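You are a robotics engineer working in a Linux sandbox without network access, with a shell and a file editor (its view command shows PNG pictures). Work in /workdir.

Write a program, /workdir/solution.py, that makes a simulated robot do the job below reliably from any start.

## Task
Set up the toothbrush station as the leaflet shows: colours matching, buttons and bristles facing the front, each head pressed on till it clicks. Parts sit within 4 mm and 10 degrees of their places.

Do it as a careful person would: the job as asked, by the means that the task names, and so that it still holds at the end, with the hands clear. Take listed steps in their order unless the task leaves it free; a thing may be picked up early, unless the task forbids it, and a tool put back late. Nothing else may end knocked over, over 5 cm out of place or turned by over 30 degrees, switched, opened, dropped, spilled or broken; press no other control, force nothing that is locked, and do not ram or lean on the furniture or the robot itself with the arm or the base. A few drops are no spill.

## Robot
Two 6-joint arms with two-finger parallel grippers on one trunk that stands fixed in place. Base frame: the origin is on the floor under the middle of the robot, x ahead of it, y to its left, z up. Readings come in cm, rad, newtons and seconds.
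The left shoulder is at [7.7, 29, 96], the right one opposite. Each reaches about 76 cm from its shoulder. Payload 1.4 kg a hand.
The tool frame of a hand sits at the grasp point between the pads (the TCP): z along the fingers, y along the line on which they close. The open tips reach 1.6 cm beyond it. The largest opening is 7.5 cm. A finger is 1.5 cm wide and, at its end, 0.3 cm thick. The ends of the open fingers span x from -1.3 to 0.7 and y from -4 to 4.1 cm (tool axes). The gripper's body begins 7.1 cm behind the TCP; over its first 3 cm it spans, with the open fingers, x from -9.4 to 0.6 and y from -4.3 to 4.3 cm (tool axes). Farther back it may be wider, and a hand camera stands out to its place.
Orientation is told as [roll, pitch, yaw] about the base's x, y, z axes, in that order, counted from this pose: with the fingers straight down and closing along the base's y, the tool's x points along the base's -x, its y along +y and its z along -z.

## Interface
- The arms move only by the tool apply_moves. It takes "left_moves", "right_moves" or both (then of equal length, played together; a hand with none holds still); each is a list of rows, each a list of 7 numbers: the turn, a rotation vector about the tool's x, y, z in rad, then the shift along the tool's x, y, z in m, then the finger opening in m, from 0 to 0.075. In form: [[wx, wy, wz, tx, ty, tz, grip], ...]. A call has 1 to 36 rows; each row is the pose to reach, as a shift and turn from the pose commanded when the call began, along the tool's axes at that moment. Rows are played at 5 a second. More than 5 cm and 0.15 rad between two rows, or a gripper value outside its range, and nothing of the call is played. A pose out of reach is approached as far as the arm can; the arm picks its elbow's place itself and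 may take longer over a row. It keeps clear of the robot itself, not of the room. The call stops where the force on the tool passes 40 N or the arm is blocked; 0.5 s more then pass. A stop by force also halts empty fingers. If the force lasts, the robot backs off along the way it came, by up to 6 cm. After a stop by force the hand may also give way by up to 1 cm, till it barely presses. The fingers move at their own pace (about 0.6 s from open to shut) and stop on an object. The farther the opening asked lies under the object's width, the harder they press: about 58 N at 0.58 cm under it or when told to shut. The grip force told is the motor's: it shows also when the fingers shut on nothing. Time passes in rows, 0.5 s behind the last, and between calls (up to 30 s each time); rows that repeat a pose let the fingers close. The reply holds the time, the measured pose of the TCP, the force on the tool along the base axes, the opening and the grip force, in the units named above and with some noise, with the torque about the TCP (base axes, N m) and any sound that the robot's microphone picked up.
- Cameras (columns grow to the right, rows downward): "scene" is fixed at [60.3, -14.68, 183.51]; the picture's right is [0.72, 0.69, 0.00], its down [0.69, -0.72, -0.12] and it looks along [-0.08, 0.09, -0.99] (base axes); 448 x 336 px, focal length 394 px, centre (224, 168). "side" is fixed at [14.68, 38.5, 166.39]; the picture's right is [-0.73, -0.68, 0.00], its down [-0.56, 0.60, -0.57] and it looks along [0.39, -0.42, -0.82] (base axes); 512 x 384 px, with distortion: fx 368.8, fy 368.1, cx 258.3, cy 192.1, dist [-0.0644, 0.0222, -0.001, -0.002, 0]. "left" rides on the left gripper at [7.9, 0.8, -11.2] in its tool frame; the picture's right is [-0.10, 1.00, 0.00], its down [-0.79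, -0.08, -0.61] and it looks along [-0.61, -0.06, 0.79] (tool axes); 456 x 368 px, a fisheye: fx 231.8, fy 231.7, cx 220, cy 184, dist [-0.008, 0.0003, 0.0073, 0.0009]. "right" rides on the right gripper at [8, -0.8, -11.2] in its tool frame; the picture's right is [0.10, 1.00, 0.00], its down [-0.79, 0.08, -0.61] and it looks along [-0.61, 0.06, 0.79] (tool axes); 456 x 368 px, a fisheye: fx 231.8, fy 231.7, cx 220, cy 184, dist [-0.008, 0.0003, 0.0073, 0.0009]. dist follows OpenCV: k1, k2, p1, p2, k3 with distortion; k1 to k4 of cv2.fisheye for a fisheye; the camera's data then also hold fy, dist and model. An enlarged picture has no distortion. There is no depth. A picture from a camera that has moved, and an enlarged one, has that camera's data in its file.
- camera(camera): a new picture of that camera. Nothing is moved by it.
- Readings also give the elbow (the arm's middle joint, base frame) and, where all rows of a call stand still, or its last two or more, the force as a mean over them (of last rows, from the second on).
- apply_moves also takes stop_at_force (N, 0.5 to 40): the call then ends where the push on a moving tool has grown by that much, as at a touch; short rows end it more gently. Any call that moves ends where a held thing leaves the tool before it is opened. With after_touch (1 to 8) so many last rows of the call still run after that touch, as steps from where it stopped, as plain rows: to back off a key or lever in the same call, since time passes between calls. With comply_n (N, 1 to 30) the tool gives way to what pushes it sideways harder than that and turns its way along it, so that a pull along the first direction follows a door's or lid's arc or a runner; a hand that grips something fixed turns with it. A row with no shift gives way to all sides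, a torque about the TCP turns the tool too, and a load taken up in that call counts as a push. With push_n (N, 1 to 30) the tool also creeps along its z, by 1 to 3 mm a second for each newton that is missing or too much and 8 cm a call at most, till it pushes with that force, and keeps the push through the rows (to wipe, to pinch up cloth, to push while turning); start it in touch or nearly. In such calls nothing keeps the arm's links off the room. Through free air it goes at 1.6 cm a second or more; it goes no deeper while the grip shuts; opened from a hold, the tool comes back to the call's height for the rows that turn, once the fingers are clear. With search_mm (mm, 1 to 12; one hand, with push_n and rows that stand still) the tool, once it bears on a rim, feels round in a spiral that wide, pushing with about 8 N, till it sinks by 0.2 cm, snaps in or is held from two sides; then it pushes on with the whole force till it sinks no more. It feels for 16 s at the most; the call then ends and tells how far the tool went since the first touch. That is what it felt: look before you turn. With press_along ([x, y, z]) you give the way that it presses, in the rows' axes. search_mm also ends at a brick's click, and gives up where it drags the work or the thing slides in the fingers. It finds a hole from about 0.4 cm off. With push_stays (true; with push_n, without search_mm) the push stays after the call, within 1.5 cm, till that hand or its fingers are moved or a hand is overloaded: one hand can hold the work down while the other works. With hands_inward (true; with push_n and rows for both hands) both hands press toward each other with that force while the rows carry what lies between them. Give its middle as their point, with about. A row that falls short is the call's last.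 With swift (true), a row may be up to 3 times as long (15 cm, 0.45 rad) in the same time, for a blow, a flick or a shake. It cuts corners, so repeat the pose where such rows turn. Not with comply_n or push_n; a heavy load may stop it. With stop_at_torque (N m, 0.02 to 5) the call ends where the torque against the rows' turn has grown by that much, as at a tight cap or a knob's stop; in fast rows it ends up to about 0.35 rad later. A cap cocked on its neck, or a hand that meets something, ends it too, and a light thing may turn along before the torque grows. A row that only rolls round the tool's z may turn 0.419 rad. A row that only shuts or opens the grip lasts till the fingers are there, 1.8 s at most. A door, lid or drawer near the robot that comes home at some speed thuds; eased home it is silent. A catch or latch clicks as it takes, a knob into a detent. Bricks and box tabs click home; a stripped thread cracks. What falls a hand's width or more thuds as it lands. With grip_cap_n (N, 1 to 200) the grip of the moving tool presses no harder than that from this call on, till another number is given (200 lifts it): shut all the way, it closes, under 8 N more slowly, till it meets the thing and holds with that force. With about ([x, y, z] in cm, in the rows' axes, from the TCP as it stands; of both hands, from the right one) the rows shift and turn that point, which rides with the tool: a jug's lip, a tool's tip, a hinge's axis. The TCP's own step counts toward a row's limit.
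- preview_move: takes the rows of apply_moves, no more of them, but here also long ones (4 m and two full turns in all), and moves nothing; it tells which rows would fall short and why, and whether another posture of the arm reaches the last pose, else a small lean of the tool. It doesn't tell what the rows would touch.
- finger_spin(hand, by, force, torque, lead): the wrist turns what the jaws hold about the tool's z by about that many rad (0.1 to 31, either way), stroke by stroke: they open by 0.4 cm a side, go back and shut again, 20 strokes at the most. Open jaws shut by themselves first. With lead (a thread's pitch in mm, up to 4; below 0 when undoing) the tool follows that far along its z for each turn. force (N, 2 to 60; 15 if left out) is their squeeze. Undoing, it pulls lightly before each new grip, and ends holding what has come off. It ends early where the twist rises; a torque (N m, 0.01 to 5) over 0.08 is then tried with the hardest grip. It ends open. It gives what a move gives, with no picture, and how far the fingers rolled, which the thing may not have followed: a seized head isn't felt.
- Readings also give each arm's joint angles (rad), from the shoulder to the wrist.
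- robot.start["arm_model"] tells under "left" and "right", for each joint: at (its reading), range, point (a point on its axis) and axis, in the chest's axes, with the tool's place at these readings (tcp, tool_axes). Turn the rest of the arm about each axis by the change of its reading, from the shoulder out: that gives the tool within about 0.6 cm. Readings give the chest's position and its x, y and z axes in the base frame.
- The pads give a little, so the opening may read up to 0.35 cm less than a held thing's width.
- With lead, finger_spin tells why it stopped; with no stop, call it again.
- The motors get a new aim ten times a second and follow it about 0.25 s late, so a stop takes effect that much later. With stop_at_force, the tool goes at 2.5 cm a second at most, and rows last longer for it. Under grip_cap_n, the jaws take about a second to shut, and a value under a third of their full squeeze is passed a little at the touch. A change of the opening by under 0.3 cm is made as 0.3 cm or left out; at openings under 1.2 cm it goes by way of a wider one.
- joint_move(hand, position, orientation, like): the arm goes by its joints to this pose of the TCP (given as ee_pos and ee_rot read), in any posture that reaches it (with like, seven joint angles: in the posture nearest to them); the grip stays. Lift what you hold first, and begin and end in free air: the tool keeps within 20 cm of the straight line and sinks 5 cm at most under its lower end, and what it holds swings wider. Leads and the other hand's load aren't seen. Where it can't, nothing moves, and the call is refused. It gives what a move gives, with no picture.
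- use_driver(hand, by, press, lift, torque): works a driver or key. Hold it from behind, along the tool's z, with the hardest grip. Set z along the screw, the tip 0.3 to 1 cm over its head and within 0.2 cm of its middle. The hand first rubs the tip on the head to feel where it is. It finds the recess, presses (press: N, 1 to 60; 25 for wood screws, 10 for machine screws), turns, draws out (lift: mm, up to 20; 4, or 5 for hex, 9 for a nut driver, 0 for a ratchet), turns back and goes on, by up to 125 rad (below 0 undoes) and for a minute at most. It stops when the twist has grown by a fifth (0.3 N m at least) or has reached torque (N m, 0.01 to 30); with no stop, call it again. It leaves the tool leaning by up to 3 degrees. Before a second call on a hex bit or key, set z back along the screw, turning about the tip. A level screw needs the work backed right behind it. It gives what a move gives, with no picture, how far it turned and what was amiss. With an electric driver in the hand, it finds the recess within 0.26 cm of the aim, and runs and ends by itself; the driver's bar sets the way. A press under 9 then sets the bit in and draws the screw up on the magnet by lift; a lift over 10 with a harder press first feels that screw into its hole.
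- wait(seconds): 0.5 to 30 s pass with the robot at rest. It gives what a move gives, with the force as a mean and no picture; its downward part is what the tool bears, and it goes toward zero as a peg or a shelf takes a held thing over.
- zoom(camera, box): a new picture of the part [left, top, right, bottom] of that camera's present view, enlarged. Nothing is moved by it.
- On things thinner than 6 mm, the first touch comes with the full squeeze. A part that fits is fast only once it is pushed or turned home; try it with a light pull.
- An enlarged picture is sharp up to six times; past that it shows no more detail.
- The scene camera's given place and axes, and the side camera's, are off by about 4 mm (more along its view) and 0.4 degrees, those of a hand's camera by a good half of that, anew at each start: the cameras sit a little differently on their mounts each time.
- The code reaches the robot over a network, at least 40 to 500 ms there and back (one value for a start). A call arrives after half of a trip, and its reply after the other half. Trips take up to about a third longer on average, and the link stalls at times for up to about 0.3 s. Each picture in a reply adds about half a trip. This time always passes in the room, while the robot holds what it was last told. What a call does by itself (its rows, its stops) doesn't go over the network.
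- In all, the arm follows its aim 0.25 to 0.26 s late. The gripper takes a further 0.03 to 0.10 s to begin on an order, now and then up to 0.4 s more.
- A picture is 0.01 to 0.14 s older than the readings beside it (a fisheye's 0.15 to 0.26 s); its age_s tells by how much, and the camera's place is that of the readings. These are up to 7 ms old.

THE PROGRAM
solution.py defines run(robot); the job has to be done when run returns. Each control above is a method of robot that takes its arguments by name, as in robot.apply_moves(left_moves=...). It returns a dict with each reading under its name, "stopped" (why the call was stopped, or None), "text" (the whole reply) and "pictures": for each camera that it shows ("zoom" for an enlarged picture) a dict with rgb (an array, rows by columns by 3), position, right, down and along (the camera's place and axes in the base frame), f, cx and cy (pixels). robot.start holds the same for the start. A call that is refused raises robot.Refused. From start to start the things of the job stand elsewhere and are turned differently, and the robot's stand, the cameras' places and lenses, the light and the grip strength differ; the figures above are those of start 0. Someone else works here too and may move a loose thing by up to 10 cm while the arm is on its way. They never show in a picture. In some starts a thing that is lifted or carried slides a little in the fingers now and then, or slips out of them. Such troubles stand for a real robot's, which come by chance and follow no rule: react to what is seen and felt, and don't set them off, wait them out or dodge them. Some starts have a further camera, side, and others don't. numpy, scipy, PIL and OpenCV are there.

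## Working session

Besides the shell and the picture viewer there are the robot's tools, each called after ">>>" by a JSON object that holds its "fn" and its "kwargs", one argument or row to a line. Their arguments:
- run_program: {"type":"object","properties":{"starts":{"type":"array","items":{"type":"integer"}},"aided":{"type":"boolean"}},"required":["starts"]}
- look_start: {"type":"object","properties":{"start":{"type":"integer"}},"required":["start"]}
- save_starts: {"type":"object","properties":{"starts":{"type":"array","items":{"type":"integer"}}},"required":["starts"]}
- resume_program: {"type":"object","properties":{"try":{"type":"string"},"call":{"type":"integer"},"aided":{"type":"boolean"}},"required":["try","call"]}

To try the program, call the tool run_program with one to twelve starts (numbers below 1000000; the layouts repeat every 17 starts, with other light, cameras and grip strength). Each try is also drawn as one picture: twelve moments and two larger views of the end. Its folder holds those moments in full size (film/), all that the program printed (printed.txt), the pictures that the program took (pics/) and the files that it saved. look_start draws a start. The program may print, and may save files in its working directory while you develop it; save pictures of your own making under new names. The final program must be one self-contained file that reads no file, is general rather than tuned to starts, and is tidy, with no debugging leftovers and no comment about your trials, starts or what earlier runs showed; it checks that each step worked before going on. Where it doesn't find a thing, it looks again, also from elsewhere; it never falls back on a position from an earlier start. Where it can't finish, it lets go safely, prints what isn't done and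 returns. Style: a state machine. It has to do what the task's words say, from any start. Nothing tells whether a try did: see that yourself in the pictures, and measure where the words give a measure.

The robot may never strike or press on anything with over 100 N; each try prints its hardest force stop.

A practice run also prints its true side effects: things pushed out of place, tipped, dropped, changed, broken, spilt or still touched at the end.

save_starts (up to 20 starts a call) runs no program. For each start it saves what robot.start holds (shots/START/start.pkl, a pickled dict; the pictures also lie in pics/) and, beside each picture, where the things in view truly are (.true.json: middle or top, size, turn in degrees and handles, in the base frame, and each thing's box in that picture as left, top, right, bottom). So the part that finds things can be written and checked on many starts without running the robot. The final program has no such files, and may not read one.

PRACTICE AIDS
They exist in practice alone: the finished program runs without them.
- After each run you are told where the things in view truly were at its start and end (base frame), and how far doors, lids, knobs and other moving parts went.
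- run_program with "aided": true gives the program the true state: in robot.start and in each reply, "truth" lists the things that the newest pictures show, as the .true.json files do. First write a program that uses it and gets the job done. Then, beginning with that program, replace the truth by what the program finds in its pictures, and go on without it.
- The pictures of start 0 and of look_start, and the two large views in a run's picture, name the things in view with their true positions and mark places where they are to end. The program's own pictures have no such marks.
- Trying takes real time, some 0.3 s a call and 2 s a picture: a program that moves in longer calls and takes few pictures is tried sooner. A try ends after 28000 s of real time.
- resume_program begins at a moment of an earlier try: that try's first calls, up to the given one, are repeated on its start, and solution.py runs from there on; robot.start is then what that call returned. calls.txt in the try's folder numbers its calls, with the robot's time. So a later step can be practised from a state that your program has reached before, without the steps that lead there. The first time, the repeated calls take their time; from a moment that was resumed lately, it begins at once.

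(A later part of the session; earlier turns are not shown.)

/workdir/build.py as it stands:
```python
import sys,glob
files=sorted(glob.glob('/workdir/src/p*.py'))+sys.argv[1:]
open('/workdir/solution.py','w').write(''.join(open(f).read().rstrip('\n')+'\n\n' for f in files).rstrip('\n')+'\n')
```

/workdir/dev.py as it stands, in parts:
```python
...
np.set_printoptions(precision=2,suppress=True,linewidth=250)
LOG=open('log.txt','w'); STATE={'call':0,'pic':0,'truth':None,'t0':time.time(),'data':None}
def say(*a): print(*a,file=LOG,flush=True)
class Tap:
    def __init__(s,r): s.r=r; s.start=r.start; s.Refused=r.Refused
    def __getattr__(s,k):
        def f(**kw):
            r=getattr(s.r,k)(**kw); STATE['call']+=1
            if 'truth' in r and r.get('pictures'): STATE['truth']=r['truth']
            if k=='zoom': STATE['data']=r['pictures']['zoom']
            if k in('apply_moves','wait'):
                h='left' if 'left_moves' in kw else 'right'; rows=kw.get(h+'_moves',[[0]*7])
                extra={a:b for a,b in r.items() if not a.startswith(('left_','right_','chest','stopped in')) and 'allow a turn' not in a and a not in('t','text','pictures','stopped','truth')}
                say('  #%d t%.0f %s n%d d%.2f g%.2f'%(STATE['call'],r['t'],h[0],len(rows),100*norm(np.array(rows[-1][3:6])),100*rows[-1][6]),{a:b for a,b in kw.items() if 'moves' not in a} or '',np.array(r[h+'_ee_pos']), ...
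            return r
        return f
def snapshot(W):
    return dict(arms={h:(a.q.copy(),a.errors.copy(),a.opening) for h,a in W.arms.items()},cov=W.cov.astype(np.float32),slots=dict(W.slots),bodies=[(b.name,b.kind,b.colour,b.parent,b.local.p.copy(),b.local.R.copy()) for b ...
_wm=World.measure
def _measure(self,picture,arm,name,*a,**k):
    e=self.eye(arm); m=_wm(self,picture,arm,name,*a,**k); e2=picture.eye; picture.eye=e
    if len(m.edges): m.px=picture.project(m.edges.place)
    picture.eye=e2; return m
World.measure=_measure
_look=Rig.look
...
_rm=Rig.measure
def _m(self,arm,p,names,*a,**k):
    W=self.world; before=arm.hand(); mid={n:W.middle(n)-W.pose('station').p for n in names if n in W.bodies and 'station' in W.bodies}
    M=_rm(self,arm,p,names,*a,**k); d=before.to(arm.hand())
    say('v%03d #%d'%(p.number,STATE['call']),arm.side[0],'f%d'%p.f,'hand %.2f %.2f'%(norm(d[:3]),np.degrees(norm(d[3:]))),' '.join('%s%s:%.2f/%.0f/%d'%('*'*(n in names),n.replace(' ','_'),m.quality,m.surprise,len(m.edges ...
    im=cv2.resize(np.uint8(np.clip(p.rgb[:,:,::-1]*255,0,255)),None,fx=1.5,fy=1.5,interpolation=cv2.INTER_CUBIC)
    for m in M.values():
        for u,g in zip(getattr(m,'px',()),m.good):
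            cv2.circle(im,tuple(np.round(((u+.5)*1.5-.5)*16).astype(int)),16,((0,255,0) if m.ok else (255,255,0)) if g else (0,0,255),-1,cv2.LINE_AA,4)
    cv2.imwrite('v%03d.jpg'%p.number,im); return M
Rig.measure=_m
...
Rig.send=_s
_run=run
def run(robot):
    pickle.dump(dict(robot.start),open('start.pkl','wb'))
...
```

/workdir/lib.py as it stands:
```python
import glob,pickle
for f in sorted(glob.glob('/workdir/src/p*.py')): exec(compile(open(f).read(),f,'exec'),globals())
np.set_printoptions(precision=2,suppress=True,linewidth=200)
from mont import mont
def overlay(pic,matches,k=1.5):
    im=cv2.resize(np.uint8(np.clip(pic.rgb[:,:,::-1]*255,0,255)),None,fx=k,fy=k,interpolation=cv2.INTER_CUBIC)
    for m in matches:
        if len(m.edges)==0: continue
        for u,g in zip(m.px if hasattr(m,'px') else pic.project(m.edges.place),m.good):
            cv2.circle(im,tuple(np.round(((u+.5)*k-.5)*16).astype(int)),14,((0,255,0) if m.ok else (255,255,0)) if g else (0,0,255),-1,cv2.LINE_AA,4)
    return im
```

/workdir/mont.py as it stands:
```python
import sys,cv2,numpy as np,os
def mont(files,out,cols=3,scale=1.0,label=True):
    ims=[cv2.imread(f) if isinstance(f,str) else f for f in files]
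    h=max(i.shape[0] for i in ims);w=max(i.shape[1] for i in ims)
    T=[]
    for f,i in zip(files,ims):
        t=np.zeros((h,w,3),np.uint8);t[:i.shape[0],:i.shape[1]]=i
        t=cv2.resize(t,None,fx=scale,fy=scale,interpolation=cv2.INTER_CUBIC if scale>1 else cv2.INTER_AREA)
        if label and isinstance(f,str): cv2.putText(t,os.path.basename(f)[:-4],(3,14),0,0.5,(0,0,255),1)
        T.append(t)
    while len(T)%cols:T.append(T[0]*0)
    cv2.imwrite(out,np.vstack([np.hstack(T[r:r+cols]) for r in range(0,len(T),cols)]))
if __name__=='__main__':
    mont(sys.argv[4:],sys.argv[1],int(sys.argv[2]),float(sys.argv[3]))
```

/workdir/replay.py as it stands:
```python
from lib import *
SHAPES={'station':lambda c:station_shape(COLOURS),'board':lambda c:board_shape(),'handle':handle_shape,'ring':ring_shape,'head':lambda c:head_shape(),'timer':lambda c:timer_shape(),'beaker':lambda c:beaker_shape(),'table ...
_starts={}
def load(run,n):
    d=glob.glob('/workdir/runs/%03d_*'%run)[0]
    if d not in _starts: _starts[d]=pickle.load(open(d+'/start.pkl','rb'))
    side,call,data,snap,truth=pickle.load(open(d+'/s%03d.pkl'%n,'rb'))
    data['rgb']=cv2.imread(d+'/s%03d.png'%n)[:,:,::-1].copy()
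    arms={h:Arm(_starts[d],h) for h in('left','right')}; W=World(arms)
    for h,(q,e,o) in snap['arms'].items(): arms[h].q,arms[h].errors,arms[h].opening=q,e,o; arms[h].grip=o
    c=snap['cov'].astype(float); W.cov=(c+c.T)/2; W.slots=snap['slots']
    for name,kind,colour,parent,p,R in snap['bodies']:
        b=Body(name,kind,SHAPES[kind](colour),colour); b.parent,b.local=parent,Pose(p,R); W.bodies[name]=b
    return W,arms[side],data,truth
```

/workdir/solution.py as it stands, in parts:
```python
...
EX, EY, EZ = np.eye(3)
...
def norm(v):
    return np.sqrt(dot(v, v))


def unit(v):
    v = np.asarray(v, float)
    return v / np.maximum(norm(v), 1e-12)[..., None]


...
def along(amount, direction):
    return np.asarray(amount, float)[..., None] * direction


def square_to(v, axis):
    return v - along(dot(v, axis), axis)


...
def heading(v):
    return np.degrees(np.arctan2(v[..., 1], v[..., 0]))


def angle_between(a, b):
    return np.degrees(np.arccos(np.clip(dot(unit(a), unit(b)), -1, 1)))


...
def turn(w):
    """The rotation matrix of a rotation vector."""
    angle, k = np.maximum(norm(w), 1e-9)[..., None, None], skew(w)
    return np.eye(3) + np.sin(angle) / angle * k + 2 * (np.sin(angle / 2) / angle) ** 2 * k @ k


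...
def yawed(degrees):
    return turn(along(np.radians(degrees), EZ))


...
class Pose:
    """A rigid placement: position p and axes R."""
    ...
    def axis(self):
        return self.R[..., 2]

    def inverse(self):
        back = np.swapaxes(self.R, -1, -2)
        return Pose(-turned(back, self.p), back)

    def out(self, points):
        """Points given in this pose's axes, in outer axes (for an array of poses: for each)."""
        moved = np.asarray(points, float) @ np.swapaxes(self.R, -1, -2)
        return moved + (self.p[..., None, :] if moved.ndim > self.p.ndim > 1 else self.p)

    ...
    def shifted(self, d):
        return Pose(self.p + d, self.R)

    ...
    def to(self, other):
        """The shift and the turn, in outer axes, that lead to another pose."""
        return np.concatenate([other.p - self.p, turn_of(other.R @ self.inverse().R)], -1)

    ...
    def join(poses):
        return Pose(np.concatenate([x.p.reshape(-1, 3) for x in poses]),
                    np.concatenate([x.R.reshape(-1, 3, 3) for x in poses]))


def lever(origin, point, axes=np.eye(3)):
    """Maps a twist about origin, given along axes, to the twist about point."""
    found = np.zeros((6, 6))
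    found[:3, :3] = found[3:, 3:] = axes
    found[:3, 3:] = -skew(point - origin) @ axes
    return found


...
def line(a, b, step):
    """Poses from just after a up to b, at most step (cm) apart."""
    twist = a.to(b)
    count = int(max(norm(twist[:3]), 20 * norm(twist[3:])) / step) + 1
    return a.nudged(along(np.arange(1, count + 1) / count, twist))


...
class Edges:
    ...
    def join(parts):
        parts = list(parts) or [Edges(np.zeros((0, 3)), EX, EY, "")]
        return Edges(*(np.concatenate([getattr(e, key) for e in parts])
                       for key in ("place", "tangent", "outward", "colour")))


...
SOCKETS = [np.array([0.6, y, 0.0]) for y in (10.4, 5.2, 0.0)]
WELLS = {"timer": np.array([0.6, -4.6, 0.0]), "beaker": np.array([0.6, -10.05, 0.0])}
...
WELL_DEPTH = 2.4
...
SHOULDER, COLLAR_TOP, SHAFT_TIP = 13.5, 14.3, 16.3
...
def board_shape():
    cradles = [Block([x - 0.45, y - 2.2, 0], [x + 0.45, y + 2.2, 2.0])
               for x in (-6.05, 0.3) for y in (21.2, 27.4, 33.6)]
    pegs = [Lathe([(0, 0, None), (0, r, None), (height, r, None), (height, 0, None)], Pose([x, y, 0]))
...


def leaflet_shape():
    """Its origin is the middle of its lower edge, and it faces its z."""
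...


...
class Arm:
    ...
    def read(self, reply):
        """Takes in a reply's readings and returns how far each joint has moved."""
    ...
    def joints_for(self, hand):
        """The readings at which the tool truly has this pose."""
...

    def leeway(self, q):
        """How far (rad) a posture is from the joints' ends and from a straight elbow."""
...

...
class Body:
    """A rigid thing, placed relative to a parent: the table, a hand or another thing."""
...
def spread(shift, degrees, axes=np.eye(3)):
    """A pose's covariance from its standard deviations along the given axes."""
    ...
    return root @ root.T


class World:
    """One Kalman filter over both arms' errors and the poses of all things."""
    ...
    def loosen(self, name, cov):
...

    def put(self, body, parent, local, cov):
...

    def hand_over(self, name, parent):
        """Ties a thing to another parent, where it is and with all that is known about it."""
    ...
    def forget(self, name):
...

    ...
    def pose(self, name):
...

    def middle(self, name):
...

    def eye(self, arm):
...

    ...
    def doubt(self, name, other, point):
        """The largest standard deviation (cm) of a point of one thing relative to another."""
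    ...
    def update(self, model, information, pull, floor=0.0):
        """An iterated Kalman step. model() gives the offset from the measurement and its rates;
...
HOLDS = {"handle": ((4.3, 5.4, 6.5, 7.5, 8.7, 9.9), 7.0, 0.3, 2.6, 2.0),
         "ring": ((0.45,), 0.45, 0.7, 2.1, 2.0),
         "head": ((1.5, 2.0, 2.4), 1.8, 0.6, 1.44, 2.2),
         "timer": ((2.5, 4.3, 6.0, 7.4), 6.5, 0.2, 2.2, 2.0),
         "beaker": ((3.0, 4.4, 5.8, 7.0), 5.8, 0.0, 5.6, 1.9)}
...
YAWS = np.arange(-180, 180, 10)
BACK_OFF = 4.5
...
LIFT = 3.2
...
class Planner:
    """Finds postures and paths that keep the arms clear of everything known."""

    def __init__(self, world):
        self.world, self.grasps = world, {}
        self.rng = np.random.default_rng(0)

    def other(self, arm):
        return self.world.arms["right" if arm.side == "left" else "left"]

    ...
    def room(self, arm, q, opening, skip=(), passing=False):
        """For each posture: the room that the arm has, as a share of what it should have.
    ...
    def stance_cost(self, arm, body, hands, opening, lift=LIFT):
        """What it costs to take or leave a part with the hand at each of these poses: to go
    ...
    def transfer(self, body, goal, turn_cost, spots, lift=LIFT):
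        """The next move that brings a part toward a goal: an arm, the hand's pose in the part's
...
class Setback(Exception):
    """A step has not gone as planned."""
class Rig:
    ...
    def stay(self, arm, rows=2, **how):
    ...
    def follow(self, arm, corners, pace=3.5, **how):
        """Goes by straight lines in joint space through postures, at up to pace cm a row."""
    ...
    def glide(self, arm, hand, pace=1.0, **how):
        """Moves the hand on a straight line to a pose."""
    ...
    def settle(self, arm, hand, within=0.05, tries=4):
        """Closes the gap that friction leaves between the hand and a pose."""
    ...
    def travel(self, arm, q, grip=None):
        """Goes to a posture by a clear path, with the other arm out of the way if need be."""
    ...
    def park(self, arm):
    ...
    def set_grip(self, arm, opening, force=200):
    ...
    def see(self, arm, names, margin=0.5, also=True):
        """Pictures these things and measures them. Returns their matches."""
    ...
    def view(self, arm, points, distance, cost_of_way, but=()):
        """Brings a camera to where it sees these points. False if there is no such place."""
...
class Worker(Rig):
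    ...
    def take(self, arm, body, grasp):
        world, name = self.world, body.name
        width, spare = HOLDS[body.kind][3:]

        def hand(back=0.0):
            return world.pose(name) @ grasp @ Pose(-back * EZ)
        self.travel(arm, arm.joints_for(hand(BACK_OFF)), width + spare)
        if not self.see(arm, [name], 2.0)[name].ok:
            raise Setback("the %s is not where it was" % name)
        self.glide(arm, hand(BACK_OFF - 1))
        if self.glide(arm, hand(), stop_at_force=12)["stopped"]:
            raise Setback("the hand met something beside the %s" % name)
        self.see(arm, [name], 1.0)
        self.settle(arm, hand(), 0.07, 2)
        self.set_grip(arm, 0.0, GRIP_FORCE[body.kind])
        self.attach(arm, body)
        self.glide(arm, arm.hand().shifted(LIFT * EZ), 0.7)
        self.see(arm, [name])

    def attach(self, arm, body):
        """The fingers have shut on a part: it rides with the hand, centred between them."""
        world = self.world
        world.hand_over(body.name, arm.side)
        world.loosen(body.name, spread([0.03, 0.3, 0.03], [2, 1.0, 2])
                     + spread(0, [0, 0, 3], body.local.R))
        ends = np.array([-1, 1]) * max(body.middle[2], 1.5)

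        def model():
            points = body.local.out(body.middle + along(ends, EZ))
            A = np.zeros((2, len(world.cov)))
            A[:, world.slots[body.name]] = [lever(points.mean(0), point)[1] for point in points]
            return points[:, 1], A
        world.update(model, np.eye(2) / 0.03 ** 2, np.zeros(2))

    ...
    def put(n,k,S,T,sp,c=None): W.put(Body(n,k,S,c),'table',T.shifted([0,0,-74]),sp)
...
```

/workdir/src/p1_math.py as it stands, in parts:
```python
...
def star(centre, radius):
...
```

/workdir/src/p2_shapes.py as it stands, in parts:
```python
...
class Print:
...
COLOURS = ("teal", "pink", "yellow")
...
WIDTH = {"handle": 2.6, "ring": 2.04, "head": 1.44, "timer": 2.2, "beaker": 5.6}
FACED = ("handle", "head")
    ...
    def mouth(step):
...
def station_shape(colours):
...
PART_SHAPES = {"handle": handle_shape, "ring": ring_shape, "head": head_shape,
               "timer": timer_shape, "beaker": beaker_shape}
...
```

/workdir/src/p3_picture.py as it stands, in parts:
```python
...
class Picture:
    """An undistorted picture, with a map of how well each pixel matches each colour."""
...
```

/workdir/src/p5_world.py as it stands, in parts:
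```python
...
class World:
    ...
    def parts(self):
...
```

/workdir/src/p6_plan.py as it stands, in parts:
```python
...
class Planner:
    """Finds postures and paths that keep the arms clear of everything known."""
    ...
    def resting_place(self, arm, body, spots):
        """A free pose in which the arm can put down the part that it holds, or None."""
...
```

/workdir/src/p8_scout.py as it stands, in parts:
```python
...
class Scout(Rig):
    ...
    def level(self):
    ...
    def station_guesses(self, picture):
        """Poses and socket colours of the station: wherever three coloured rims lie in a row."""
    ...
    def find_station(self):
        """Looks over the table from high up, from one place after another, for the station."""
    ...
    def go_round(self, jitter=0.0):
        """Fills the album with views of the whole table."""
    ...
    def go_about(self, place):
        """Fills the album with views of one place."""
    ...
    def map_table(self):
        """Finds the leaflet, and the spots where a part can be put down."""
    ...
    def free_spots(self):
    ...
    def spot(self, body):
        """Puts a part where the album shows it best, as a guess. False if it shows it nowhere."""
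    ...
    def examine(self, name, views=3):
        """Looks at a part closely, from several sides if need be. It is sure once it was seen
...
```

```bash
cd /workdir; cat > src/p9_skills.py <<'EOF'

# ------------------------------------------------------------------ handling

GRIP_FORCE = {"handle": 35, "ring": 12, "head": 50, "timer": 20, "beaker": 20}
PRESS_FORCE = 32
STEP = 0.2


class Worker(Scout):
    """Takes parts, fits them and lets them go."""

    def __init__(self, robot):
        super().__init__(robot)
        self.doubted = set()

    def take(self, arm, body, grasp):
        """Shuts the fingers on a part. grasp is the hand's pose in the part's axes."""
        def hand(back=0.0):
            return self.world.pose(body.name) @ grasp @ Pose(-back * EZ)
        planned = hand()
        self.park(self.planner.other(arm))
        self.travel(arm, arm.joints_for(hand(BACK_OFF)), WIDTH[body.kind] + HOLDS[body.kind][3])
        self.confirm(arm, body, body.name not in self.doubted)
        change = planned.to(hand())
        if norm(change[:3]) > 1.2 or norm(change[3:]) > 0.25:
            raise Setback("the %s has shifted" % body.name)
        self.glide(arm, hand(BACK_OFF - 1))
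        self.glide(arm, hand(), stop_at_force=18)
        self.confirm(arm, body, False)
        self.settle(arm, hand(), 0.08, 3)
        self.set_grip(arm, 0.0, GRIP_FORCE[body.kind])
        if not self.grips(arm, body):
            body.sure = False
            self.set_grip(arm, WIDTH[body.kind] + HOLDS[body.kind][3])
            raise Setback("the fingers did not shut on the %s" % body.name)
        self.doubted.discard(body.name)
        self.attach(arm, body)

    def confirm(self, arm, body, plainly):
        """Checks that a part is still there, or, if it need not show plainly, that it may be."""
        match, = self.see(arm, [body.name], 1.5)
        if match.absent or (plainly and not match.ok):
            body.sure = False
            self.doubted.add(body.name)
            raise Setback("the %s is not where it was" % body.name)

    @staticmethod
    def grips(arm, body):
        return -0.7 < arm.opening - WIDTH[body.kind] < 0.3

    def attach(self, arm, body):
        """The fingers have shut on a part: it rides with the hand, centred between them."""
        world = self.world
        world.hand_over(body.name, arm.side)
        world.loosen(body.name, spread([0.05, 0.3, 0.05], [2, 1.0, 2]) + spread(0, [0, 0, 3], body.local.R))
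        ends = np.array([-1, 1]) * max(body.middle[2], 1.5)

        def model():
            points = body.local.out(body.middle + along(ends, EZ))
            A = np.zeros((2, len(world.cov)))
            A[:, world.slots[body.name]] = [lever(points.mean(0), point)[1] for point in points]
            return points[:, 1], A
        world.update(model, np.eye(2) / 0.03 ** 2, np.zeros(2))

    @staticmethod
    def holding(body, pose, height=0.0):
        """The hand's pose that has a held part this high above a pose."""
        return pose.shifted(height * EZ) @ body.local.inverse()

    def offset(self, body, pose):
        return self.world.pose(body.name).p - pose.p

    def watch(self, arm, point, names):
        """Has the other hand's camera look at a point across this hand's line of sight."""
        sight = unit(square_to(point - self.world.eye(arm).p, EZ))
        return self.view(self.planner.other(arm), star(point, 0.7), 17,
                         lambda way: 2 * (way @ sight) ** 2 + 4 * (way[:, 2] + 0.55) ** 2, names)

    def nudge(self, arm, hand, **how):
        return self.play(arm, np.tile(arm.joints_for(hand), (2, 1)), **how)

    def aim_down(self, arm, body, seat, mouth):
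        """Brings a held part to just above the mouth over its seat. It comes from above each
        time, since the joints' friction is then the same and can be made up for."""
        for attempt in range(5):
            if attempt:
                self.nudge(arm, self.holding(body, seat, mouth + 5 * STEP), free=False)
            for height in mouth + STEP * np.arange(4, 0, -1):
                self.nudge(arm, self.holding(body, seat, height))
            if norm(self.offset(body, seat)[:2]) < 0.08 + 0.02 * attempt:
                break

    def lower(self, arm, body, seat, mouth, last):
        """Lowers a held part until it bears on something or is at the height last above its seat,
        and steers it till it is past the mouth. Returns the height that it has come to."""
        height = reached = self.offset(body, seat)[2]
        while height > last and reached - height < 0.4:
            guided = reached < mouth - 0.3
            height = max(height - STEP * (1.5 if guided else 1), last)
            self.nudge(arm, self.holding(body, seat, height), free=False)
            reached = self.offset(body, seat)[2]
            if not guided and reached - height < STEP:
                arm.bias += 0.4 * (arm.joints_for(self.holding(body, seat, reached)) - arm.q)
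        return reached

    def press(self, arm, body, seat):
        """Pushes a held part straight down, ever harder, then eases off. Returns whether it clicked."""
        unloaded, clicked = arm.bias.copy(), False
        for _ in range(25):
            height = self.offset(body, seat)[2]
            there, below = (self.holding(body, seat, height - down) for down in (0, 0.25))
            arm.bias += arm.joints_for(below) - 0.2 * arm.joints_for(there) - 0.8 * arm.q
            clicked = "click" in self.nudge(arm, there, free=False)["text"]
            if clicked or arm.force[2] > PRESS_FORCE or height < -0.6:
                break
        there = self.holding(body, seat, self.offset(body, seat)[2])
        for bias in np.linspace(arm.bias, unloaded, 4)[1:]:
            arm.bias = bias
            self.nudge(arm, there, free=False)
        return clicked

    def let_go(self, arm, body, parent, pose, cov):
        """Opens the fingers, where the part will come to rest at this pose, and backs away."""
        self.nudge(arm, arm.hand(), free=False)
        self.set_grip(arm, WIDTH[body.kind] + RELEASE)
        self.world.put(body, parent, self.world.pose(parent).inverse() @ pose, cov)
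        self.glide(arm, arm.hand() @ Pose(-BACK_OFF * EZ))

    def put_down(self, arm, body, stage):
        """Puts a held part down at a free pose on the table or the board."""
        world = self.world
        self.park(self.planner.other(arm))
        self.travel(arm, arm.joints_for(self.holding(body, stage, LIFT)))
        self.see(arm, [body.name], 4.0)
        self.glide(arm, self.holding(body, stage, 0.9), 0.6)
        self.lower(arm, body, stage, 0.0, -0.5)
        rest = stage.shifted(square_to(self.offset(body, stage), EZ))
        rolls = spread(0, [0, 0, 20 * (stage.axis[2] < 0.5)], stage.R)
        self.let_go(arm, body, "table", rest, spread([0.4, 0.4, 0.05], [1, 1, 3]) + rolls)
        body.sure = False

    def withdraw(self, arm):
        """Takes the hand out of a tight place: upward with a part, else rather backward."""
        hand, load = arm.hand(), self.planner.load(arm)
        ways = [EZ] if load else [-hand.axis, unit(EZ - hand.axis), EZ]
        paths = [arm.joints_for(line(hand, hand.shifted(BACK_OFF * way), 1.0)) for way in ways]
        paths = [path for path in paths if arm.leeway(path).min() > 0]
        rooms = [min(self.planner.room(arm, path, arm.opening, passing=True).min(), 0.3) for path in paths]
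        if paths and hand.p[2] < self.level() + 26:
            self.follow(arm, paths[int(np.argmax(rooms))], 0.7)
EOF
cat > src/pa_task.py <<'EOF'

# ---------------------------------------------------------------------- task

HOVER = 1.3
RETRY_OFFSETS = [(0, 0, 0), (0, 0, 0), (0.15, 0, 0), (-0.15, 0, 0), (0, 0.15, 0), (0, -0.15, 0)]
MOST_TRIES, MOST_SEARCHES, MOST_SETBACKS = 10, 10, 60


class State(enum.Enum):
    SURVEY = enum.auto()
    CHOOSE = enum.auto()
    SEARCH = enum.auto()
    PLAN = enum.auto()
    FETCH = enum.auto()
    STAGE = enum.auto()
    CARRY = enum.auto()
    ALIGN = enum.auto()
    INSERT = enum.auto()
    PRESS = enum.auto()
    RELEASE = enum.auto()
    REVIEW = enum.auto()
    RECOVER = enum.auto()
    FINISH = enum.auto()
    END = enum.auto()


class Job:
    """A part and its seat, a point in the axes of its base. The part is free of the base from the
    height clear above the seat, and is guided by it below the height mouth."""

    def __init__(self, name, kind, colour, base, seat, clear, mouth):
        self.part = Body(name, kind, PART_SHAPES[kind](colour), colour)
        self.name, self.kind, self.base, self.seat = name, kind, base, seat
        self.clear, self.mouth = clear, mouth
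        self.turn_cost = np.where((YAWS == 0) | (kind not in FACED), 0,
                                  6 + 0.05 * abs(YAWS) if kind == "handle" else np.inf)
        self.tries = self.searches = 0
        self.clicked, self.last_seen = False, None


def leaflet_steps(socket_colours):
    """The jobs in the leaflet's order: handles, rings, heads, timer, beaker."""
    def in_station(name, kind, colour, hole):
        return Job(name, kind, colour, "station", hole - WELL_DEPTH * EZ, WELL_DEPTH + 0.1, WELL_DEPTH + 0.1)

    def on_handle(kind, own_colour, colour, seat, mouth):
        return Job("%s for the %s handle" % (kind, colour), kind, own_colour, colour + " handle", seat * EZ,
                   SHAFT_TIP - seat, mouth - seat)
    return [[in_station(c + " handle", "handle", c, hole) for c, hole in zip(socket_colours, SOCKETS)],
            [on_handle("ring", c, c, SHOULDER, COLLAR_TOP) for c in socket_colours],
            [on_handle("head", "pale", c, COLLAR_TOP, SHAFT_TIP) for c in socket_colours],
            [in_station("timer", "timer", "purple", WELLS["timer"])],
            [in_station("beaker", "beaker", "blue", WELLS["beaker"])]]


class Task(Worker):
    """The state machine. Each state is a method that returns the next state; a setback in any
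    of them leads to RECOVER."""

    def __init__(self, robot):
        super().__init__(robot)
        self.steps, self.jobs, self.reviewed = [], [], False
        self.job = self.arm = self.grasp = self.stopover = None
        self.yaw, self.cameras, self.misses = 0, [], 0

    def run(self):
        state, setbacks = State.SURVEY, 0
        while state is not State.END:
            try:
                state = getattr(self, state.name.lower())()
            except Setback as setback:
                print("Setback:", setback)
                setbacks += 1
                state = (State.RECOVER if setbacks < MOST_SETBACKS
                         else State.FINISH if setbacks < MOST_SETBACKS + 3 else State.END)
        left = [job.name for job in self.jobs if not self.done(job)] if self.jobs else ["everything"]
        print("Not done: " + ", ".join(left) if left else "The station is set up.")

    # ---- how things stand

    def goal(self, job, yaw=0.0):
        return Pose(self.world.pose(job.base).out(job.seat), self.world.pose("station").R @ yawed(yaw))

    def found(self, job):
        return job.name in self.world.bodies and job.part.sure

    def misfit(self, job):
        """How far (cm) a part's foot is beside and above its seat, and its tilt and turn (degrees)."""
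        miss = self.goal(job).inverse() @ self.world.pose(job.name)
        return (norm(miss.p[:2]), miss.p[2], angle_between(miss.axis, EZ),
                abs(heading(miss.R[:, 0])) * (job.kind in FACED))

    def done(self, job):
        if not self.found(job) or job.part.parent != job.base or (job.kind == "head" and not job.clicked):
            return False
        beside, above, tilt, turned_by = self.misfit(job)
        return np.hypot(beside, above) < 0.3 and tilt < 7 and turned_by < 6

    def engaged(self, job):
        """Whether a part is in its socket or on its shaft, and needs no more than a small turn."""
        beside, above, tilt, turned_by = self.misfit(job)
        return beside < 0.35 and above < job.mouth - 0.4 and tilt < 12 and turned_by < 20

    def lose(self, job):
        job.last_seen, job.clicked = self.world.middle(job.name), False
        self.world.forget(job.name)

    # ---- finding

    def survey(self):
        if "station" not in self.world.bodies and not self.find_station():
            return State.FINISH
        self.go_round()
        self.map_table()
        self.steps = leaflet_steps(self.world.bodies["station"].colour)
        self.jobs = sum(self.steps, [])
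        for job in sorted(self.jobs, key=lambda job: -WIDTH[job.kind]):
            self.spot(job.part)
        return State.CHOOSE

    def choose(self):
        for self.arm in self.arms.values():
            load = self.planner.load(self.arm)
            if load:
                self.job = next(job for job in self.jobs if job.part is load)
                return State.CARRY if self.job in self.due() and self.grips(self.arm, load) else State.STAGE
        lacking = [job for job in self.jobs if not self.found(job)]
        if lacking:
            self.job = min(lacking, key=lambda job: job.name not in self.world.bodies)
            return State.SEARCH
        return State.PLAN if self.due() else State.FINISH if self.reviewed else State.REVIEW

    def due(self):
        """The open jobs of the first step that is not done."""
        for step in self.steps:
            if not all(self.done(job) for job in step):
                return [job for job in step if not self.done(job) and job.base in self.world.bodies]
        return []

    def search(self):
        """Makes sure of a part. If it is not where it seemed, looks about for it."""
        job, world = self.job, self.world
        if job.name in world.bodies:
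            if self.examine(job.name):
                job.searches = 0
                self.mirages.pop(job.name, None)
                return State.CHOOSE
            self.mirages.setdefault(job.name, []).append(world.middle(job.name))
            self.lose(job)
        job.searches += 1
        if job.searches > MOST_SEARCHES:
            return State.FINISH
        if job.searches % 2 or not self.album:
            if job.last_seen is not None and job.searches % 4 == 1:
                self.go_about(job.last_seen)
            else:
                self.go_round(0.02 * job.searches)
        self.spot(job.part)
        return State.CHOOSE

    # ---- moving a part

    def plan(self):
        """Chooses the next move: straight to a seat, by way of the table, or of a part in the way."""
        world, due = self.world, sorted(self.due(), key=lambda job: self.world.middle(job.name)[0] // 4)
        moves = []
        for job in due:
            move = self.planner.transfer(job.part, self.goal(job), job.turn_cost, self.free_spots(), job.clear + HOVER)
            moves += [(job, move)] if move else []
            if move and move[2] is None:
                break
        if not moves:
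            due[0].tries += 1
            moves = self.clearing_moves(due[0]) if due[0].tries > 2 else []
        if moves:
            self.job, (self.arm, self.grasp, self.stopover) = moves[-1]
            self.job.tries += 1
        if any(job.tries > MOST_TRIES for job in self.jobs):
            return State.FINISH
        return State.FETCH if moves else State.PLAN

    def clearing_moves(self, job):
        """A move that takes the nearest loose part out of the way of a job, as a list."""
        place, spots = self.world.middle(job.name), self.free_spots()
        loose = [other for other in self.jobs if other is not job and other.base == "station" and not self.done(other)]
        for other in sorted(loose, key=lambda other: norm(self.world.middle(other.name) - place)):
            if norm(self.world.middle(other.name) - place) < 20:
                move = self.planner.transfer(other.part, self.goal(other), other.turn_cost,
                                             spots[norm(spots - place) > 22], other.clear + HOVER, aside=True)
                if move:
                    return [(other, move)]
        return []

    def fetch(self):
        job, arm = self.job, self.arm
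        self.album, self.reviewed, self.misses = [], False, 0
        in_place = self.stopover is None and job.part.parent == job.base and self.engaged(job)
        self.take(arm, job.part, self.grasp)
        if in_place:
            self.yaw, self.cameras = self.present_yaw(job) * (job.kind not in FACED), [arm]
            self.glide(arm, self.holding(job.part, self.goal(job, self.yaw), self.misfit(job)[1] + 0.1), 0.4)
            return State.INSERT
        job.clicked = False
        self.glide(arm, arm.hand().shifted(LIFT * EZ), 0.7)
        self.see(arm, [job.name])
        if not self.grips(arm, job.part):
            raise Setback("the %s has slipped" % job.name)
        return State.CARRY if self.stopover is None else State.STAGE

    def present_yaw(self, job):
        return heading(self.goal(job).R.T @ self.world.pose(job.name).R[:, 0])

    def stage(self):
        stopover, self.stopover = self.stopover, None
        if stopover is None:
            stopover = self.planner.resting_place(self.arm, self.job.part, self.free_spots())
        if stopover is None:
            raise Setback("there is no place for the %s" % self.job.name)
        self.put_down(self.arm, self.job.part, stopover)
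        return State.CHOOSE

    def carry(self):
        """Brings the part above its seat, and the other hand's camera to watch."""
        job, arm = self.job, self.arm
        costs = job.turn_cost + self.planner.stance_cost(
            arm, job.part, self.holding(job.part, self.goal(job, YAWS)), WIDTH[job.kind] + RELEASE, job.clear + HOVER)
        if self.misses >= len(RETRY_OFFSETS) or not np.isfinite(costs).any():
            return State.STAGE
        self.yaw = YAWS[costs.argmin()]
        self.travel(arm, arm.joints_for(self.holding(job.part, self.goal(job, self.yaw), job.clear + HOVER)))
        watched = self.watch(arm, self.goal(job).p + (job.clear + 0.5) * EZ, [job.name, job.base])
        self.cameras = [arm] + [self.planner.other(arm)] * watched
        return State.ALIGN

    def sight(self):
        """Measures the part and its base with the cameras at hand. Returns the part's matches."""
        job, world = self.job, self.world
        points = np.vstack([star(self.goal(job).p + job.mouth * EZ, 3), world.pose(job.name).out(job.part.skin)])
        return [self.see(arm, [job.name, job.base], 0.5, points)[0] for arm in self.cameras]

    def align(self):
        job, arm = self.job, self.arm
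        for _ in range(4):
            before = self.holding(job.part, self.goal(job, self.yaw), job.clear + HOVER - 0.3)
            matches = self.sight()
            after = self.holding(job.part, self.goal(job, self.yaw), job.clear + HOVER - 0.3)
            if not self.grips(arm, job.part) or job.base not in self.world.bodies:
                raise Setback("the %s has slipped" % job.name)
            steady = norm(before.to(after)[:3]) < 0.1 and norm(arm.hand().to(after)[:3]) < 0.25
            if steady and any(match.ok for match in matches):
                return State.INSERT
            self.glide(arm, after, 0.5)
        self.misses += 1
        return State.INSERT if any(match.ok for match in matches) else State.CARRY

    def insert(self):
        job, arm = self.job, self.arm
        seat = self.goal(job, self.yaw).shifted(RETRY_OFFSETS[self.misses % len(RETRY_OFFSETS)])
        if not self.engaged(job):
            if job.clear > job.mouth:
                self.glide(arm, self.holding(job.part, seat, job.mouth + 1.0), 0.4)
            self.aim_down(arm, job.part, seat, job.mouth)
        height = self.lower(arm, job.part, seat, job.mouth, -0.1)
        if job.kind == "head" and height < job.mouth - 0.6:
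            return State.PRESS
        if height < 0.25:
            return State.RELEASE
        self.misses += 1
        self.glide(arm, self.holding(job.part, seat, job.clear + HOVER), 0.4)
        self.unsettle(job.base)
        return State.ALIGN if self.misses < len(RETRY_OFFSETS) else State.STAGE

    def unsettle(self, base):
        """A handle that was touched may have moved in its socket."""
        if base != "station":
            self.world.loosen(base, spread([0.06, 0.06, 0], [0.2, 0.2, 1.5]))

    def press(self):
        job = self.job
        job.clicked |= self.push_home(self.arm, job.part, self.goal(job))
        return State.RELEASE

    def release(self):
        """Lets the part go on its seat, and looks how it sits."""
        job, part = self.job, self.job.part
        rest = self.goal(job, self.present_yaw(job))
        if job.kind == "head":
            rest = rest.shifted(self.misfit(job)[1] * EZ)
        play = 0.08 if job.base == "station" else 0.03
        self.let_go(self.arm, part, job.base, rest, spread([play, play, 0.08], [0.5, 0.5, 2.5]))
        self.unsettle(job.base)
        part.sure = any(match.ok for match in self.sight()) and part.sure
        return State.CHOOSE

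    # ---- ending

    def review(self):
        """Looks at every part once more."""
        for job in self.jobs:
            self.examine(job.name)
        self.reviewed = True
        return State.CHOOSE

    def recover(self):
        """Sees what the hands still hold, and takes them clear."""
        self.stopover = None
        for arm in self.arms.values():
            self.stay(arm, 4)
            load = self.planner.load(arm)
            if load and arm.opening < 0.3:
                self.lose(next(job for job in self.jobs if job.part is load))
            if "station" in self.world.bodies:
                self.withdraw(arm)
            if arm.opening < 0.3:
                self.set_grip(arm, 2.0)
        return State.CHOOSE if self.jobs else State.SURVEY

    def finish(self):
        """Puts down what is still held, and takes the hands away."""
        for arm in self.arms.values():
            load = self.planner.load(arm)
            place = load and self.planner.resting_place(arm, load, self.free_spots())
            if place:
                self.put_down(arm, load, place)
            self.park(arm)
        return State.END


def run(robot):
    Task(robot).run()
EOF
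sed -i 's/    def press(self, arm, body, seat):/    def push_home(self, arm, body, seat):/' src/p9_skills.py
python3 - <<'EOF'
import re
s=open('/workdir/dev.py').read()
s=s.replace("b.local.p.copy(),b.local.R.copy()) for b","b.local.p.copy(),b.local.R.copy(),b.sure) for b")
s=s.replace("""    picture.eye=e2; return m
World.measure""","""    picture.eye=e2; STATE['M'][name]=m; return m
World.measure""")
s=s.replace("'data':None}","'data':None,'M':{}}")
s=s.replace("""    M=_rm(self,arm,p,names,*a,**k); d=before.to(arm.hand())""","""    STATE['M']=M={}; out=_rm(self,arm,p,names,*a,**k); d=before.to(arm.hand())""")
s=s.replace("""    cv2.imwrite('v%03d.jpg'%p.number,im); return M""","""    cv2.imwrite('v%03d.jpg'%p.number,im); return out""")
s=s.replace("n.replace(' ','_')","short(n)").replace("(n[:9],","(short(n),")
s=s.replace("class Tap:","""def short(n):
    w=n.split(); return w[0]+'-'+w[3][0] if len(w)>3 else w[0][0]+'H' if len(w)==2 else n
class Tap:""")
s=s.replace("_run=run\n","""def _wrap(name):
    f=getattr(Task,name)
    def g(self):
        say('== %s'%name.upper(),'#%d'%STATE['call'],short(self.job.name) if self.job and name not in('choose','plan','review','finish') else '','cpu%.0f real%.0f'%(time.process_time(),time.time()-STATE['t0'])) if name!='choose' else 0
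        try: r=f(self)
        except Setback as e: say('!!!! SETBACK',e); raise
        W=self.world; j=self.job
        if name=='plan' and r is State.FETCH:
            G=self.grasp; say('   plan',short(j.name),self.arm.side,'h%.1f p%.0f y%.0f'%(G.p[2],np.degrees(np.arctan2(norm(G.axis[:2]),-G.axis[2])),heading(G.R[:,1])-90),self.stopover and (self.stopover.p,self.stopover.axis))
        if name in('survey','search'):
            for b in W.parts():
                if name=='survey' or b is j.part: say('   ',short(b.name),b.sure,W.middle(b.name),W.pose(b.name).axis,W.pose(b.name).R[:,0])
        if name=='survey':
            for n in('table','station','board','leaflet'):
                if n in W.bodies: say('   ',n,W.pose(n).p,heading(W.pose(n).R[:,1])-90)
        if name in('align','insert','press','release') and j.name in W.bodies: say('   misfit',np.array(self.misfit(j)),10*self.offset(j.part,self.goal(j)),'doubt %.2f'%(10*W.doubt(j.name,j.base,W.pose(j.name).p)),j.clicked,j.part.sure)
        if name=='review':
            for j in self.jobs: say('   ',short(j.name),self.done(j),j.name in W.bodies and np.array(self.misfit(j)))
        return r
    setattr(Task,name,g)
for _st in State:
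    if _st is not State.END: _wrap(_st.name.lower())
_nudge=Worker.nudge
def _n(self,arm,hand,**how):
    r=_nudge(self,arm,hand,**how); b=self.planner.load(arm)
    if b: say('      off',10*(self.world.pose(b.name).p-(hand@b.local).p),'rot',np.degrees(hand.to(arm.hand())[3:]))
    return r
Worker.nudge=_n
_run=run
""")
open('/workdir/dev.py','w').write(s)
s=open('/workdir/replay.py').read()
s=re.sub(r"SHAPES=.*\n","SHAPES=dict(PART_SHAPES,station=station_shape,board=lambda c:board_shape(),table=lambda c:[],leaflet=lambda c:leaflet_shape())\n",s)
s=s.replace("for name,kind,colour,parent,p,R in","for name,kind,colour,parent,p,R,sure in").replace("W.bodies[name]=b","b.sure=sure; W.bodies[name]=b")
open('/workdir/replay.py','w').write(s)
EOF
python3 build.py dev.py && cd tmp && python3 -c "
exec(open('../solution.py').read())
print('ok')"; python3 -m pyflakes ../solution.py 2>&1 | head
```

```text
ok
python3.13: No module named pyflakes
```

```bash
cd /workdir; cat > x5.py <<'EOF'
Task.plan=lambda self: State.END
EOF
python3 build.py dev.py x5.py
```

```text
(no output)
```

>>> {"fn": "run_program", "kwargs": {
  "starts": [9]
}}

```text
start 9: the program ran to its end; ended at 1861 s after 900 calls; force stops 0; side effects: none; picture: runs/014_start9/film.png
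truly, at the start (base frame, cm): toothbrush handle middle [48.0, 26.4, 77.0], turned -90.0 degrees; name ring middle [42.0, -19.5, 76.5], turned -90.0 degrees; toothbrush handle middle [48.0, 20.2, 77.0], turned -90.0 degrees; name ring middle [54.0, -19.5, 76.5], turned -90.0 degrees; toothbrush handle middle [48.0, 32.6, 77.0], turned -90.0 degrees; name ring middle [48.0, -19.5, 76.5], turned -90.0 degrees; sand timer middle [60.3, -21.7, 78.3], turned -4.0 degrees; rinsing beaker middle [38.6, -32.1, 79.6], turned 14.0 degrees; brush head middle [53.8, -26.0, 78.9], turned -80.0 degrees; brush head middle [47.8, -26.0, 78.9], turned -98.0 degrees; brush head middle [41.8, -26.0, 78.9], turned -86.0 degrees; toothbrush station middle [47.0, -1.0, 76.7], turned -90.0 degrees; toothbrush board middle [48.0, -1.0, 75.4], turned -90.0 degrees
truly, at the end (base frame, cm): toothbrush handle middle [48.0, 26.4, 77.0], turned -90.0 degrees; name ring middle [42.0, -19.5, 76.5], turned -90.0 degrees; toothbrush handle middle [48.0, 20.2, 77.0], turned -90.0 degrees; name ring middle [54.0, -19.5, 76.5], turned -90.0 degrees; toothbrush handle middle [48.0, 32.6, 77.0], turned -90.0 degrees; name ring middle [48.0, -19.5, 76.5], turned -90.0 degrees; sand timer middle [60.3, -21.7, 78.3], turned -4.0 degrees; rinsing beaker middle [38.6, -32.1, 79.6], turned 14.0 degrees; brush head middle [53.8, -26.0, 78.9], turned -80.0 degrees; brush head middle [47.8, -26.0, 78.9], turned -98.0 degrees; brush head middle [41.8, -26.0, 78.9], turned -86.0 degrees; bathroom door middle [0.0, 66.9, 99.9], turned to 0.0 degrees (shut 0.0, open 100.0)
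truly, parts that move: bathroom door turns from 0 (shut) to 100 (open) degrees: 0 at the start, 0 to 0 on the way, 0 at the end
 arm did not get where it was sent
Setback: the left arm did not get where it was sent
Setback: the left arm did not get where it was sent
Setback: the left arm did not get where it was sent
Setback: the left arm did not get where it was sent
Setback: the left arm did not get where it was sent
Setback: the left arm did not get where it was sent
Setback: the left arm did not get where it was sent
Setback: the left arm did not get where it was sent
Setback: the left arm did not get where it was sent
Setback: the left arm did not get where it was sent
Setback: the left arm did not get where it was sent
Setback: the left arm did not get where it was sent
Setback: the left arm did not get where it was sent
Setback: the left arm did not get where it was sent
Setback: the left arm did not get where it was sent
Setback: the left arm did not get where it was sent
Setback: the left arm did not get where it was sent
Setback: the left arm did not get where it was sent
Setback: the left arm did not get where it was sent
Setback: the left arm did not get where it was sent
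Setback: the left arm did not get where it was sent
Setback: the left arm did not get where it was sent
Setback: the left arm did not get where it was sent
Setback: the left arm did not get where it was sent
Setback: the left arm did not get where it was sent
Setback: the left arm did not get where it was sent
Setback: the left arm did not get where it was sent
Setback: the left arm did not get where it was sent
Setback: the left arm did not get where it was sent
Setback: the left arm did not get where it was sent
Setback: the left arm did not get where it was sent
Setback: the left arm did not get where it was sent
Setback: the left arm did not get where it was sent
Setback: the left arm did not get where it was sent
Setback: the left arm did not get where it was sent
Setback: the left arm did not get where it was sent
Setback: the left arm did not get where it was sent
Setback: the left arm did not get where it was sent
Setback: the left arm did not get where it was sent
Setback: the left arm did not get where it was sent
Setback: the left arm did not get where it was sent
Setback: the left arm did not get where it was sent
Setback: the left arm did not get where it was sent
Setback: the left arm did not get where it was sent
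Setback: the left arm did not get where it was sent
Setback: the left arm did not get where it was sent
Setback: the left arm did not get where it was sent
Not done: everything
```

```bash
cd /workdir; head -60 runs/014*/log.txt | cut -c1-400; tail -3 runs/014*/log.txt
```

```text
== SURVEY #0  cpu1 real0
  #1 t2 r n8 d8.57 g7.50  [ 27.98 -42.09 105.05] F [ 0.3 -0.9 -0.3] op 7.49 0.1  
  #2 t4 l n6 d8.33 g7.50  [ 36.04  13.96 103.86] F [-1.  -0.7 -1.3] op 7.49 0.0  
  #4 t8 l n11 d29.08 g7.50  [ 27.74  41.95 105.12] F [1.1 0.  0.9] op 7.49 0.0  
  #5 t11 r n11 d29.32 g7.50  [ 36.03 -13.88 103.79] F [-2.8 -1.1 -1.2] op 7.49 0.1  
  #7 t14 r n11 d29.24 g7.50  [ 27.89 -41.98 105.08] F [0.9 0.1 1.5] op 7.49 0.1  
  #8 t17 l n11 d21.82 g7.50  [ 36.15  21.91 103.97] F [0.1 0.  0.6] op 7.49 0.1  
  #10 t21 l n11 d21.94 g7.50  [ 27.97  42.1  104.9 ] F [-0.9 -2.  -1.5] op 7.49 0.0  
  #11 t24 r n11 d21.67 g7.50  [ 36.08 -22.02 104.1 ] F [1.6 0.2 1.1] op 7.49 0.1  
  #13 t27 r n11 d21.79 g7.50  [ 28.05 -41.89 104.86] F [-1.1  0.1 -0.7] op 7.49 0.0  
  #14 t30 l n13 d34.85 g7.50  [ 37.72  14.86 104.99] F [-2.3  0.2 -2.5] op 7.49 0.0  {'left hand out of reach, approached as far as the arm can': 'row 10 (row 10: joint 4 at its end (1 is at the shoulder); short by 2.3 cm and 0.035 rad)'}
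!!!! SETBACK the left arm did not get where it was sent
== RECOVER #14  cpu1 real13
  #15 t32 l n4 d0.00 g7.50  [ 37.77  14.93 104.98] F [-0.2 -0.4  0.7] op 7.49 0.0  
  #16 t33 r n4 d0.00 g7.50  [ 28.02 -41.89 104.89] F [-0.9 -0.1 -0.2] op 7.49 0.1  
== SURVEY #16  cpu1 real14
  #17 t35 l n5 d1.89 g7.50  [ 35.83  14.21 103.88] F [ 2.2 -1.7  0.1] op 7.49 0.0  
  #19 t39 l n11 d29.06 g7.50  [ 27.59  42.04 105.27] F [1.7 0.5 0.3] op 7.49 0.0  
  #20 t42 r n11 d29.20 g7.50  [ 35.74 -14.15 103.93] F [-1.4 -0.4 -0.5] op 7.49 0.0  
  #22 t45 r n11 d29.21 g7.50  [ 28.04 -42.1  105.48] F [ 0.8 -0.4  0.9] op 7.49 0.1  
  #23 t48 l n11 d22.14 g7.50  [ 35.95  21.86 103.82] F [ 1.6 -0.1  0.6] op 7.49 0.1  
  #25 t52 l n11 d22.24 g7.50  [ 27.89  42.26 105.01] F [-1.2 -0.7 -1.7] op 7.49 0.0  
  #26 t54 r n11 d21.81 g7.50  [ 36.08 -21.9  103.88] F [1.  0.2 0.3] op 7.49 0.1  
  #28 t58 r n11 d21.93 g7.50  [ 27.92 -41.91 104.94] F [-0.7  0.2 -1.1] op 7.49 0.0  
  #29 t61 l n13 d35.48 g7.50  [ 36.98  11.34 103.76] F [-2.6  1.5 -2.2] op 7.49 0.1  {'left hand out of reach, approached as far as the arm can': 'row 11 (row 11: joint 4 at its end (1 is at the shoulder); short by 2.4 cm and 0.035 rad)'}
!!!! SETBACK the left arm did not get where it was sent
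== RECOVER #29  cpu1 real25
  #30 t63 l n4 d0.00 g7.50  [ 37.    11.34 103.76] F [-1.2  1.9 -0.6] op 7.49 0.0  
  #31 t64 r n4 d0.00 g7.50  [ 27.9  -41.91 104.97] F [-0.4  0.7 -1.1] op 7.49 0.1  
== SURVEY #31  cpu1 real26
  #32 t66 l n5 d2.78 g7.50  [ 35.83  14.14 104.17] F [ 2.  -1.   1.4] op 7.49 0.1  
  #34 t70 l n11 d29.09 g7.50  [ 27.57  41.96 105.25] F [0.7 0.2 1.1] op 7.49 0.1  
  #35 t72 r n11 d29.40 g7.50  [ 36.15 -14.02 103.89] F [-2.1 -1.5 -1. ] op 7.49 0.1  
  #37 t76 r n11 d29.22 g7.50  [ 27.98 -42.   105.23] F [ 1.3 -0.1  1.7] op 7.49 0.0  
  #38 t79 l n11 d22.07 g7.50  [ 36.2   22.11 104.02] F [ 1.   0.2 -0.1] op 7.49 0.1  
  #40 t82 l n11 d21.98 g7.50  [ 27.95  42.01 105.15] F [-1.9 -1.4 -1.7] op 7.49 0.1  
  #41 t86 r n11 d21.67 g7.50  [ 36.08 -21.88 103.95] F [1.6 0.1 1.5] op 7.49 0.0  
  #43 t89 r n11 d21.86 g7.50  [ 27.68 -42.02 104.83] F [-1.2  1.2 -0.7] op 7.49 0.0  
  #44 t92 l n13 d35.22 g7.50  [ 36.92  10.44 103.44] F [-2.   1.4 -2.1] op 7.49 0.2  {'left hand out of reach, approached as far as the arm can': 'row 11 (row 11: joint 4 at its end (1 is at the shoulder); short by 1.1 cm and 0.017 rad)'}
!!!! SETBACK the left arm did not get where it was sent
== RECOVER #44  cpu2 real37
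  #45 t94 l n4 d0.00 g7.50  [ 37.    10.44 103.47] F [-2.   1.2 -1.6] op 7.49 0.1  
  #46 t95 r n4 d0.00 g7.50  [ 27.65 -42.05 104.84] F [ 1.1  0.2 -0.6] op 7.49 0.0  
== SURVEY #46  cpu2 real37
  #47 t97 l n5 d3.72 g7.50  [ 35.81  14.12 104.11] F [ 1.6 -1.3  0.8] op 7.49 0.0  
  #49 t100 l n11 d29.05 g7.50  [ 27.57  42.04 105.61] F [0.9 0.  0.3] op 7.49 0.1  
  #50 t104 r n11 d29.58 g7.50  [ 35.94 -13.83 103.94] F [-1.  -0.3 -0.8] op 7.49 0.0  
  #52 t107 r n11 d29.44 g7.50  [ 27.91 -42.12 105.38] F [ 0.4 -0.5  0.9] op 7.49 0.2  
  #53 t110 l n11 d22.11 g7.50  [ 35.97  21.84 103.77] F [-0.3 -0.9  1.2] op 7.49 0.0  
  #55 t114 l n11 d22.18 g7.50  [ 27.98  42.09 104.9 ] F [-1.7 -0.2 -1. ] op 7.49 0.0  
  #56 t116 r n11 d21.87 g7.50  [ 36.04 -21.85 103.98] F [1.  0.4 0.1] op 7.49 0.1  
  #58 t120 r n11 d21.97 g7.50  [ 27.97 -41.9  104.77] F [-0.4  0.7 -1.7] op 7.49 0.1  
  #59 t123 l n13 d35.27 g7.50  [ 37.64  13.71 104.18] F [-2.   1.3 -1. ] op 7.49 0.1  {'left hand out of reach, approached as far as the arm can': 'row 10 (row 10: joint 4 at its end (1 is at the shoulder); short by 1.2 cm and 0.017 rad)'}
!!!! SETBACK the left arm did not get where it was sent
== RECOVER #59  cpu2 real48
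  #60 t124 l n4 d0.00 g7.50  [ 37.66  13.73 104.16] F [-1.4  1.  -0.2] op 7.49 0.2  
  #61 t126 r n4 d0.00 g7.50  [ 27.95 -41.96 104.81] F [-0.5  0.5 -0.1] op 7.49 0.0  
== SURVEY #61  cpu2 real49
  #62 t128 l n6 d1.41 g7.50  [ 35.97  14.14 103.9 ] F [ 0.8 -1.2  1.1] op 7.49 0.1  
  #64 t132 l n11 d29.02 g7.50  [ 27.86  41.97 105.46] F [1.3 0.7 0.7] op 7.49 0.2  
== FINISH #899  cpu22 real691
  #900 t1861 l n11 d29.91 g7.50  [ 27.53  41.87 105.52] F [1.3 0.4 0.9] op 7.49 0.1  
real 692.2162821292877 cpu 22.066894419
```

```bash
cd /workdir; python3 mont.py tmp/m.png 2 1.0 runs/014*/s001.png runs/014*/s002.png runs/014*/s003.png runs/014*/s004.png
cat >> replay.py <<'EOF'
class Fake:
    class Refused(Exception): pass
    def __init__(s,start): s.start=start
def task_of(run,n):
    W,arm,data,_=load(run,n); d=glob.glob('/workdir/runs/%03d_*'%run)[0]
    T=Task(Fake(_starts[d])); T.world=W; T.arms=W.arms; T.planner=Planner(W)
    p=Picture(data,arm.gains); p.eye=W.eye(arm); return T,arm,p
EOF
cat > t1.py <<'EOF'
from replay import *
for n in (1,2,3,4):
    T,arm,p=task_of(14,n)
    for c in COLOURS:
        print(c,[(np.round(cv2.minAreaRect(o)[0]),np.round(cv2.minAreaRect(o)[1])) for o in cv2.findContours(np.uint8(p.match(c) > 0.5), cv2.RETR_EXTERNAL, cv2.CHAIN_APPROX_NONE)[0] if len(o)>=20])
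    for pose,cols in T.station_guesses(p):
        m=T.world.match(p,Body("station", "station", station_shape(cols), cols),pose,spread(.6,4)); print(n,pose.p,cols,m.quality,len(m.edges),m.surprise)
EOF
python3 t1.py
```

```text
teal [(array([270., 165.]), array([12., 45.]))]
pink [(array([250., 171.]), array([41., 12.]))]
yellow [(array([292., 160.]), array([12., 50.]))]
teal [(array([312., 205.]), array([ 9., 38.])), (array([208., 156.]), array([9., 8.]))]
pink [(array([300., 201.]), array([ 9., 37.]))]
yellow [(array([322., 209.]), array([ 9., 38.])), (array([205., 174.]), array([8., 7.]))]
teal [(array([209., 168.]), array([5., 8.])), (array([256., 126.]), array([62., 17.]))]
pink [(array([235., 140.]), array([52., 13.]))]
yellow [(array([283., 107.]), array([20., 78.]))]
teal [(array([302., 195.]), array([ 6., 33.])), (array([230., 124.]), array([12.,  9.]))]
pink [(array([296., 190.]), array([ 7., 34.]))]
yellow [(array([308., 200.]), array([ 7., 32.])), (array([219., 143.]), array([8., 6.]))]
```

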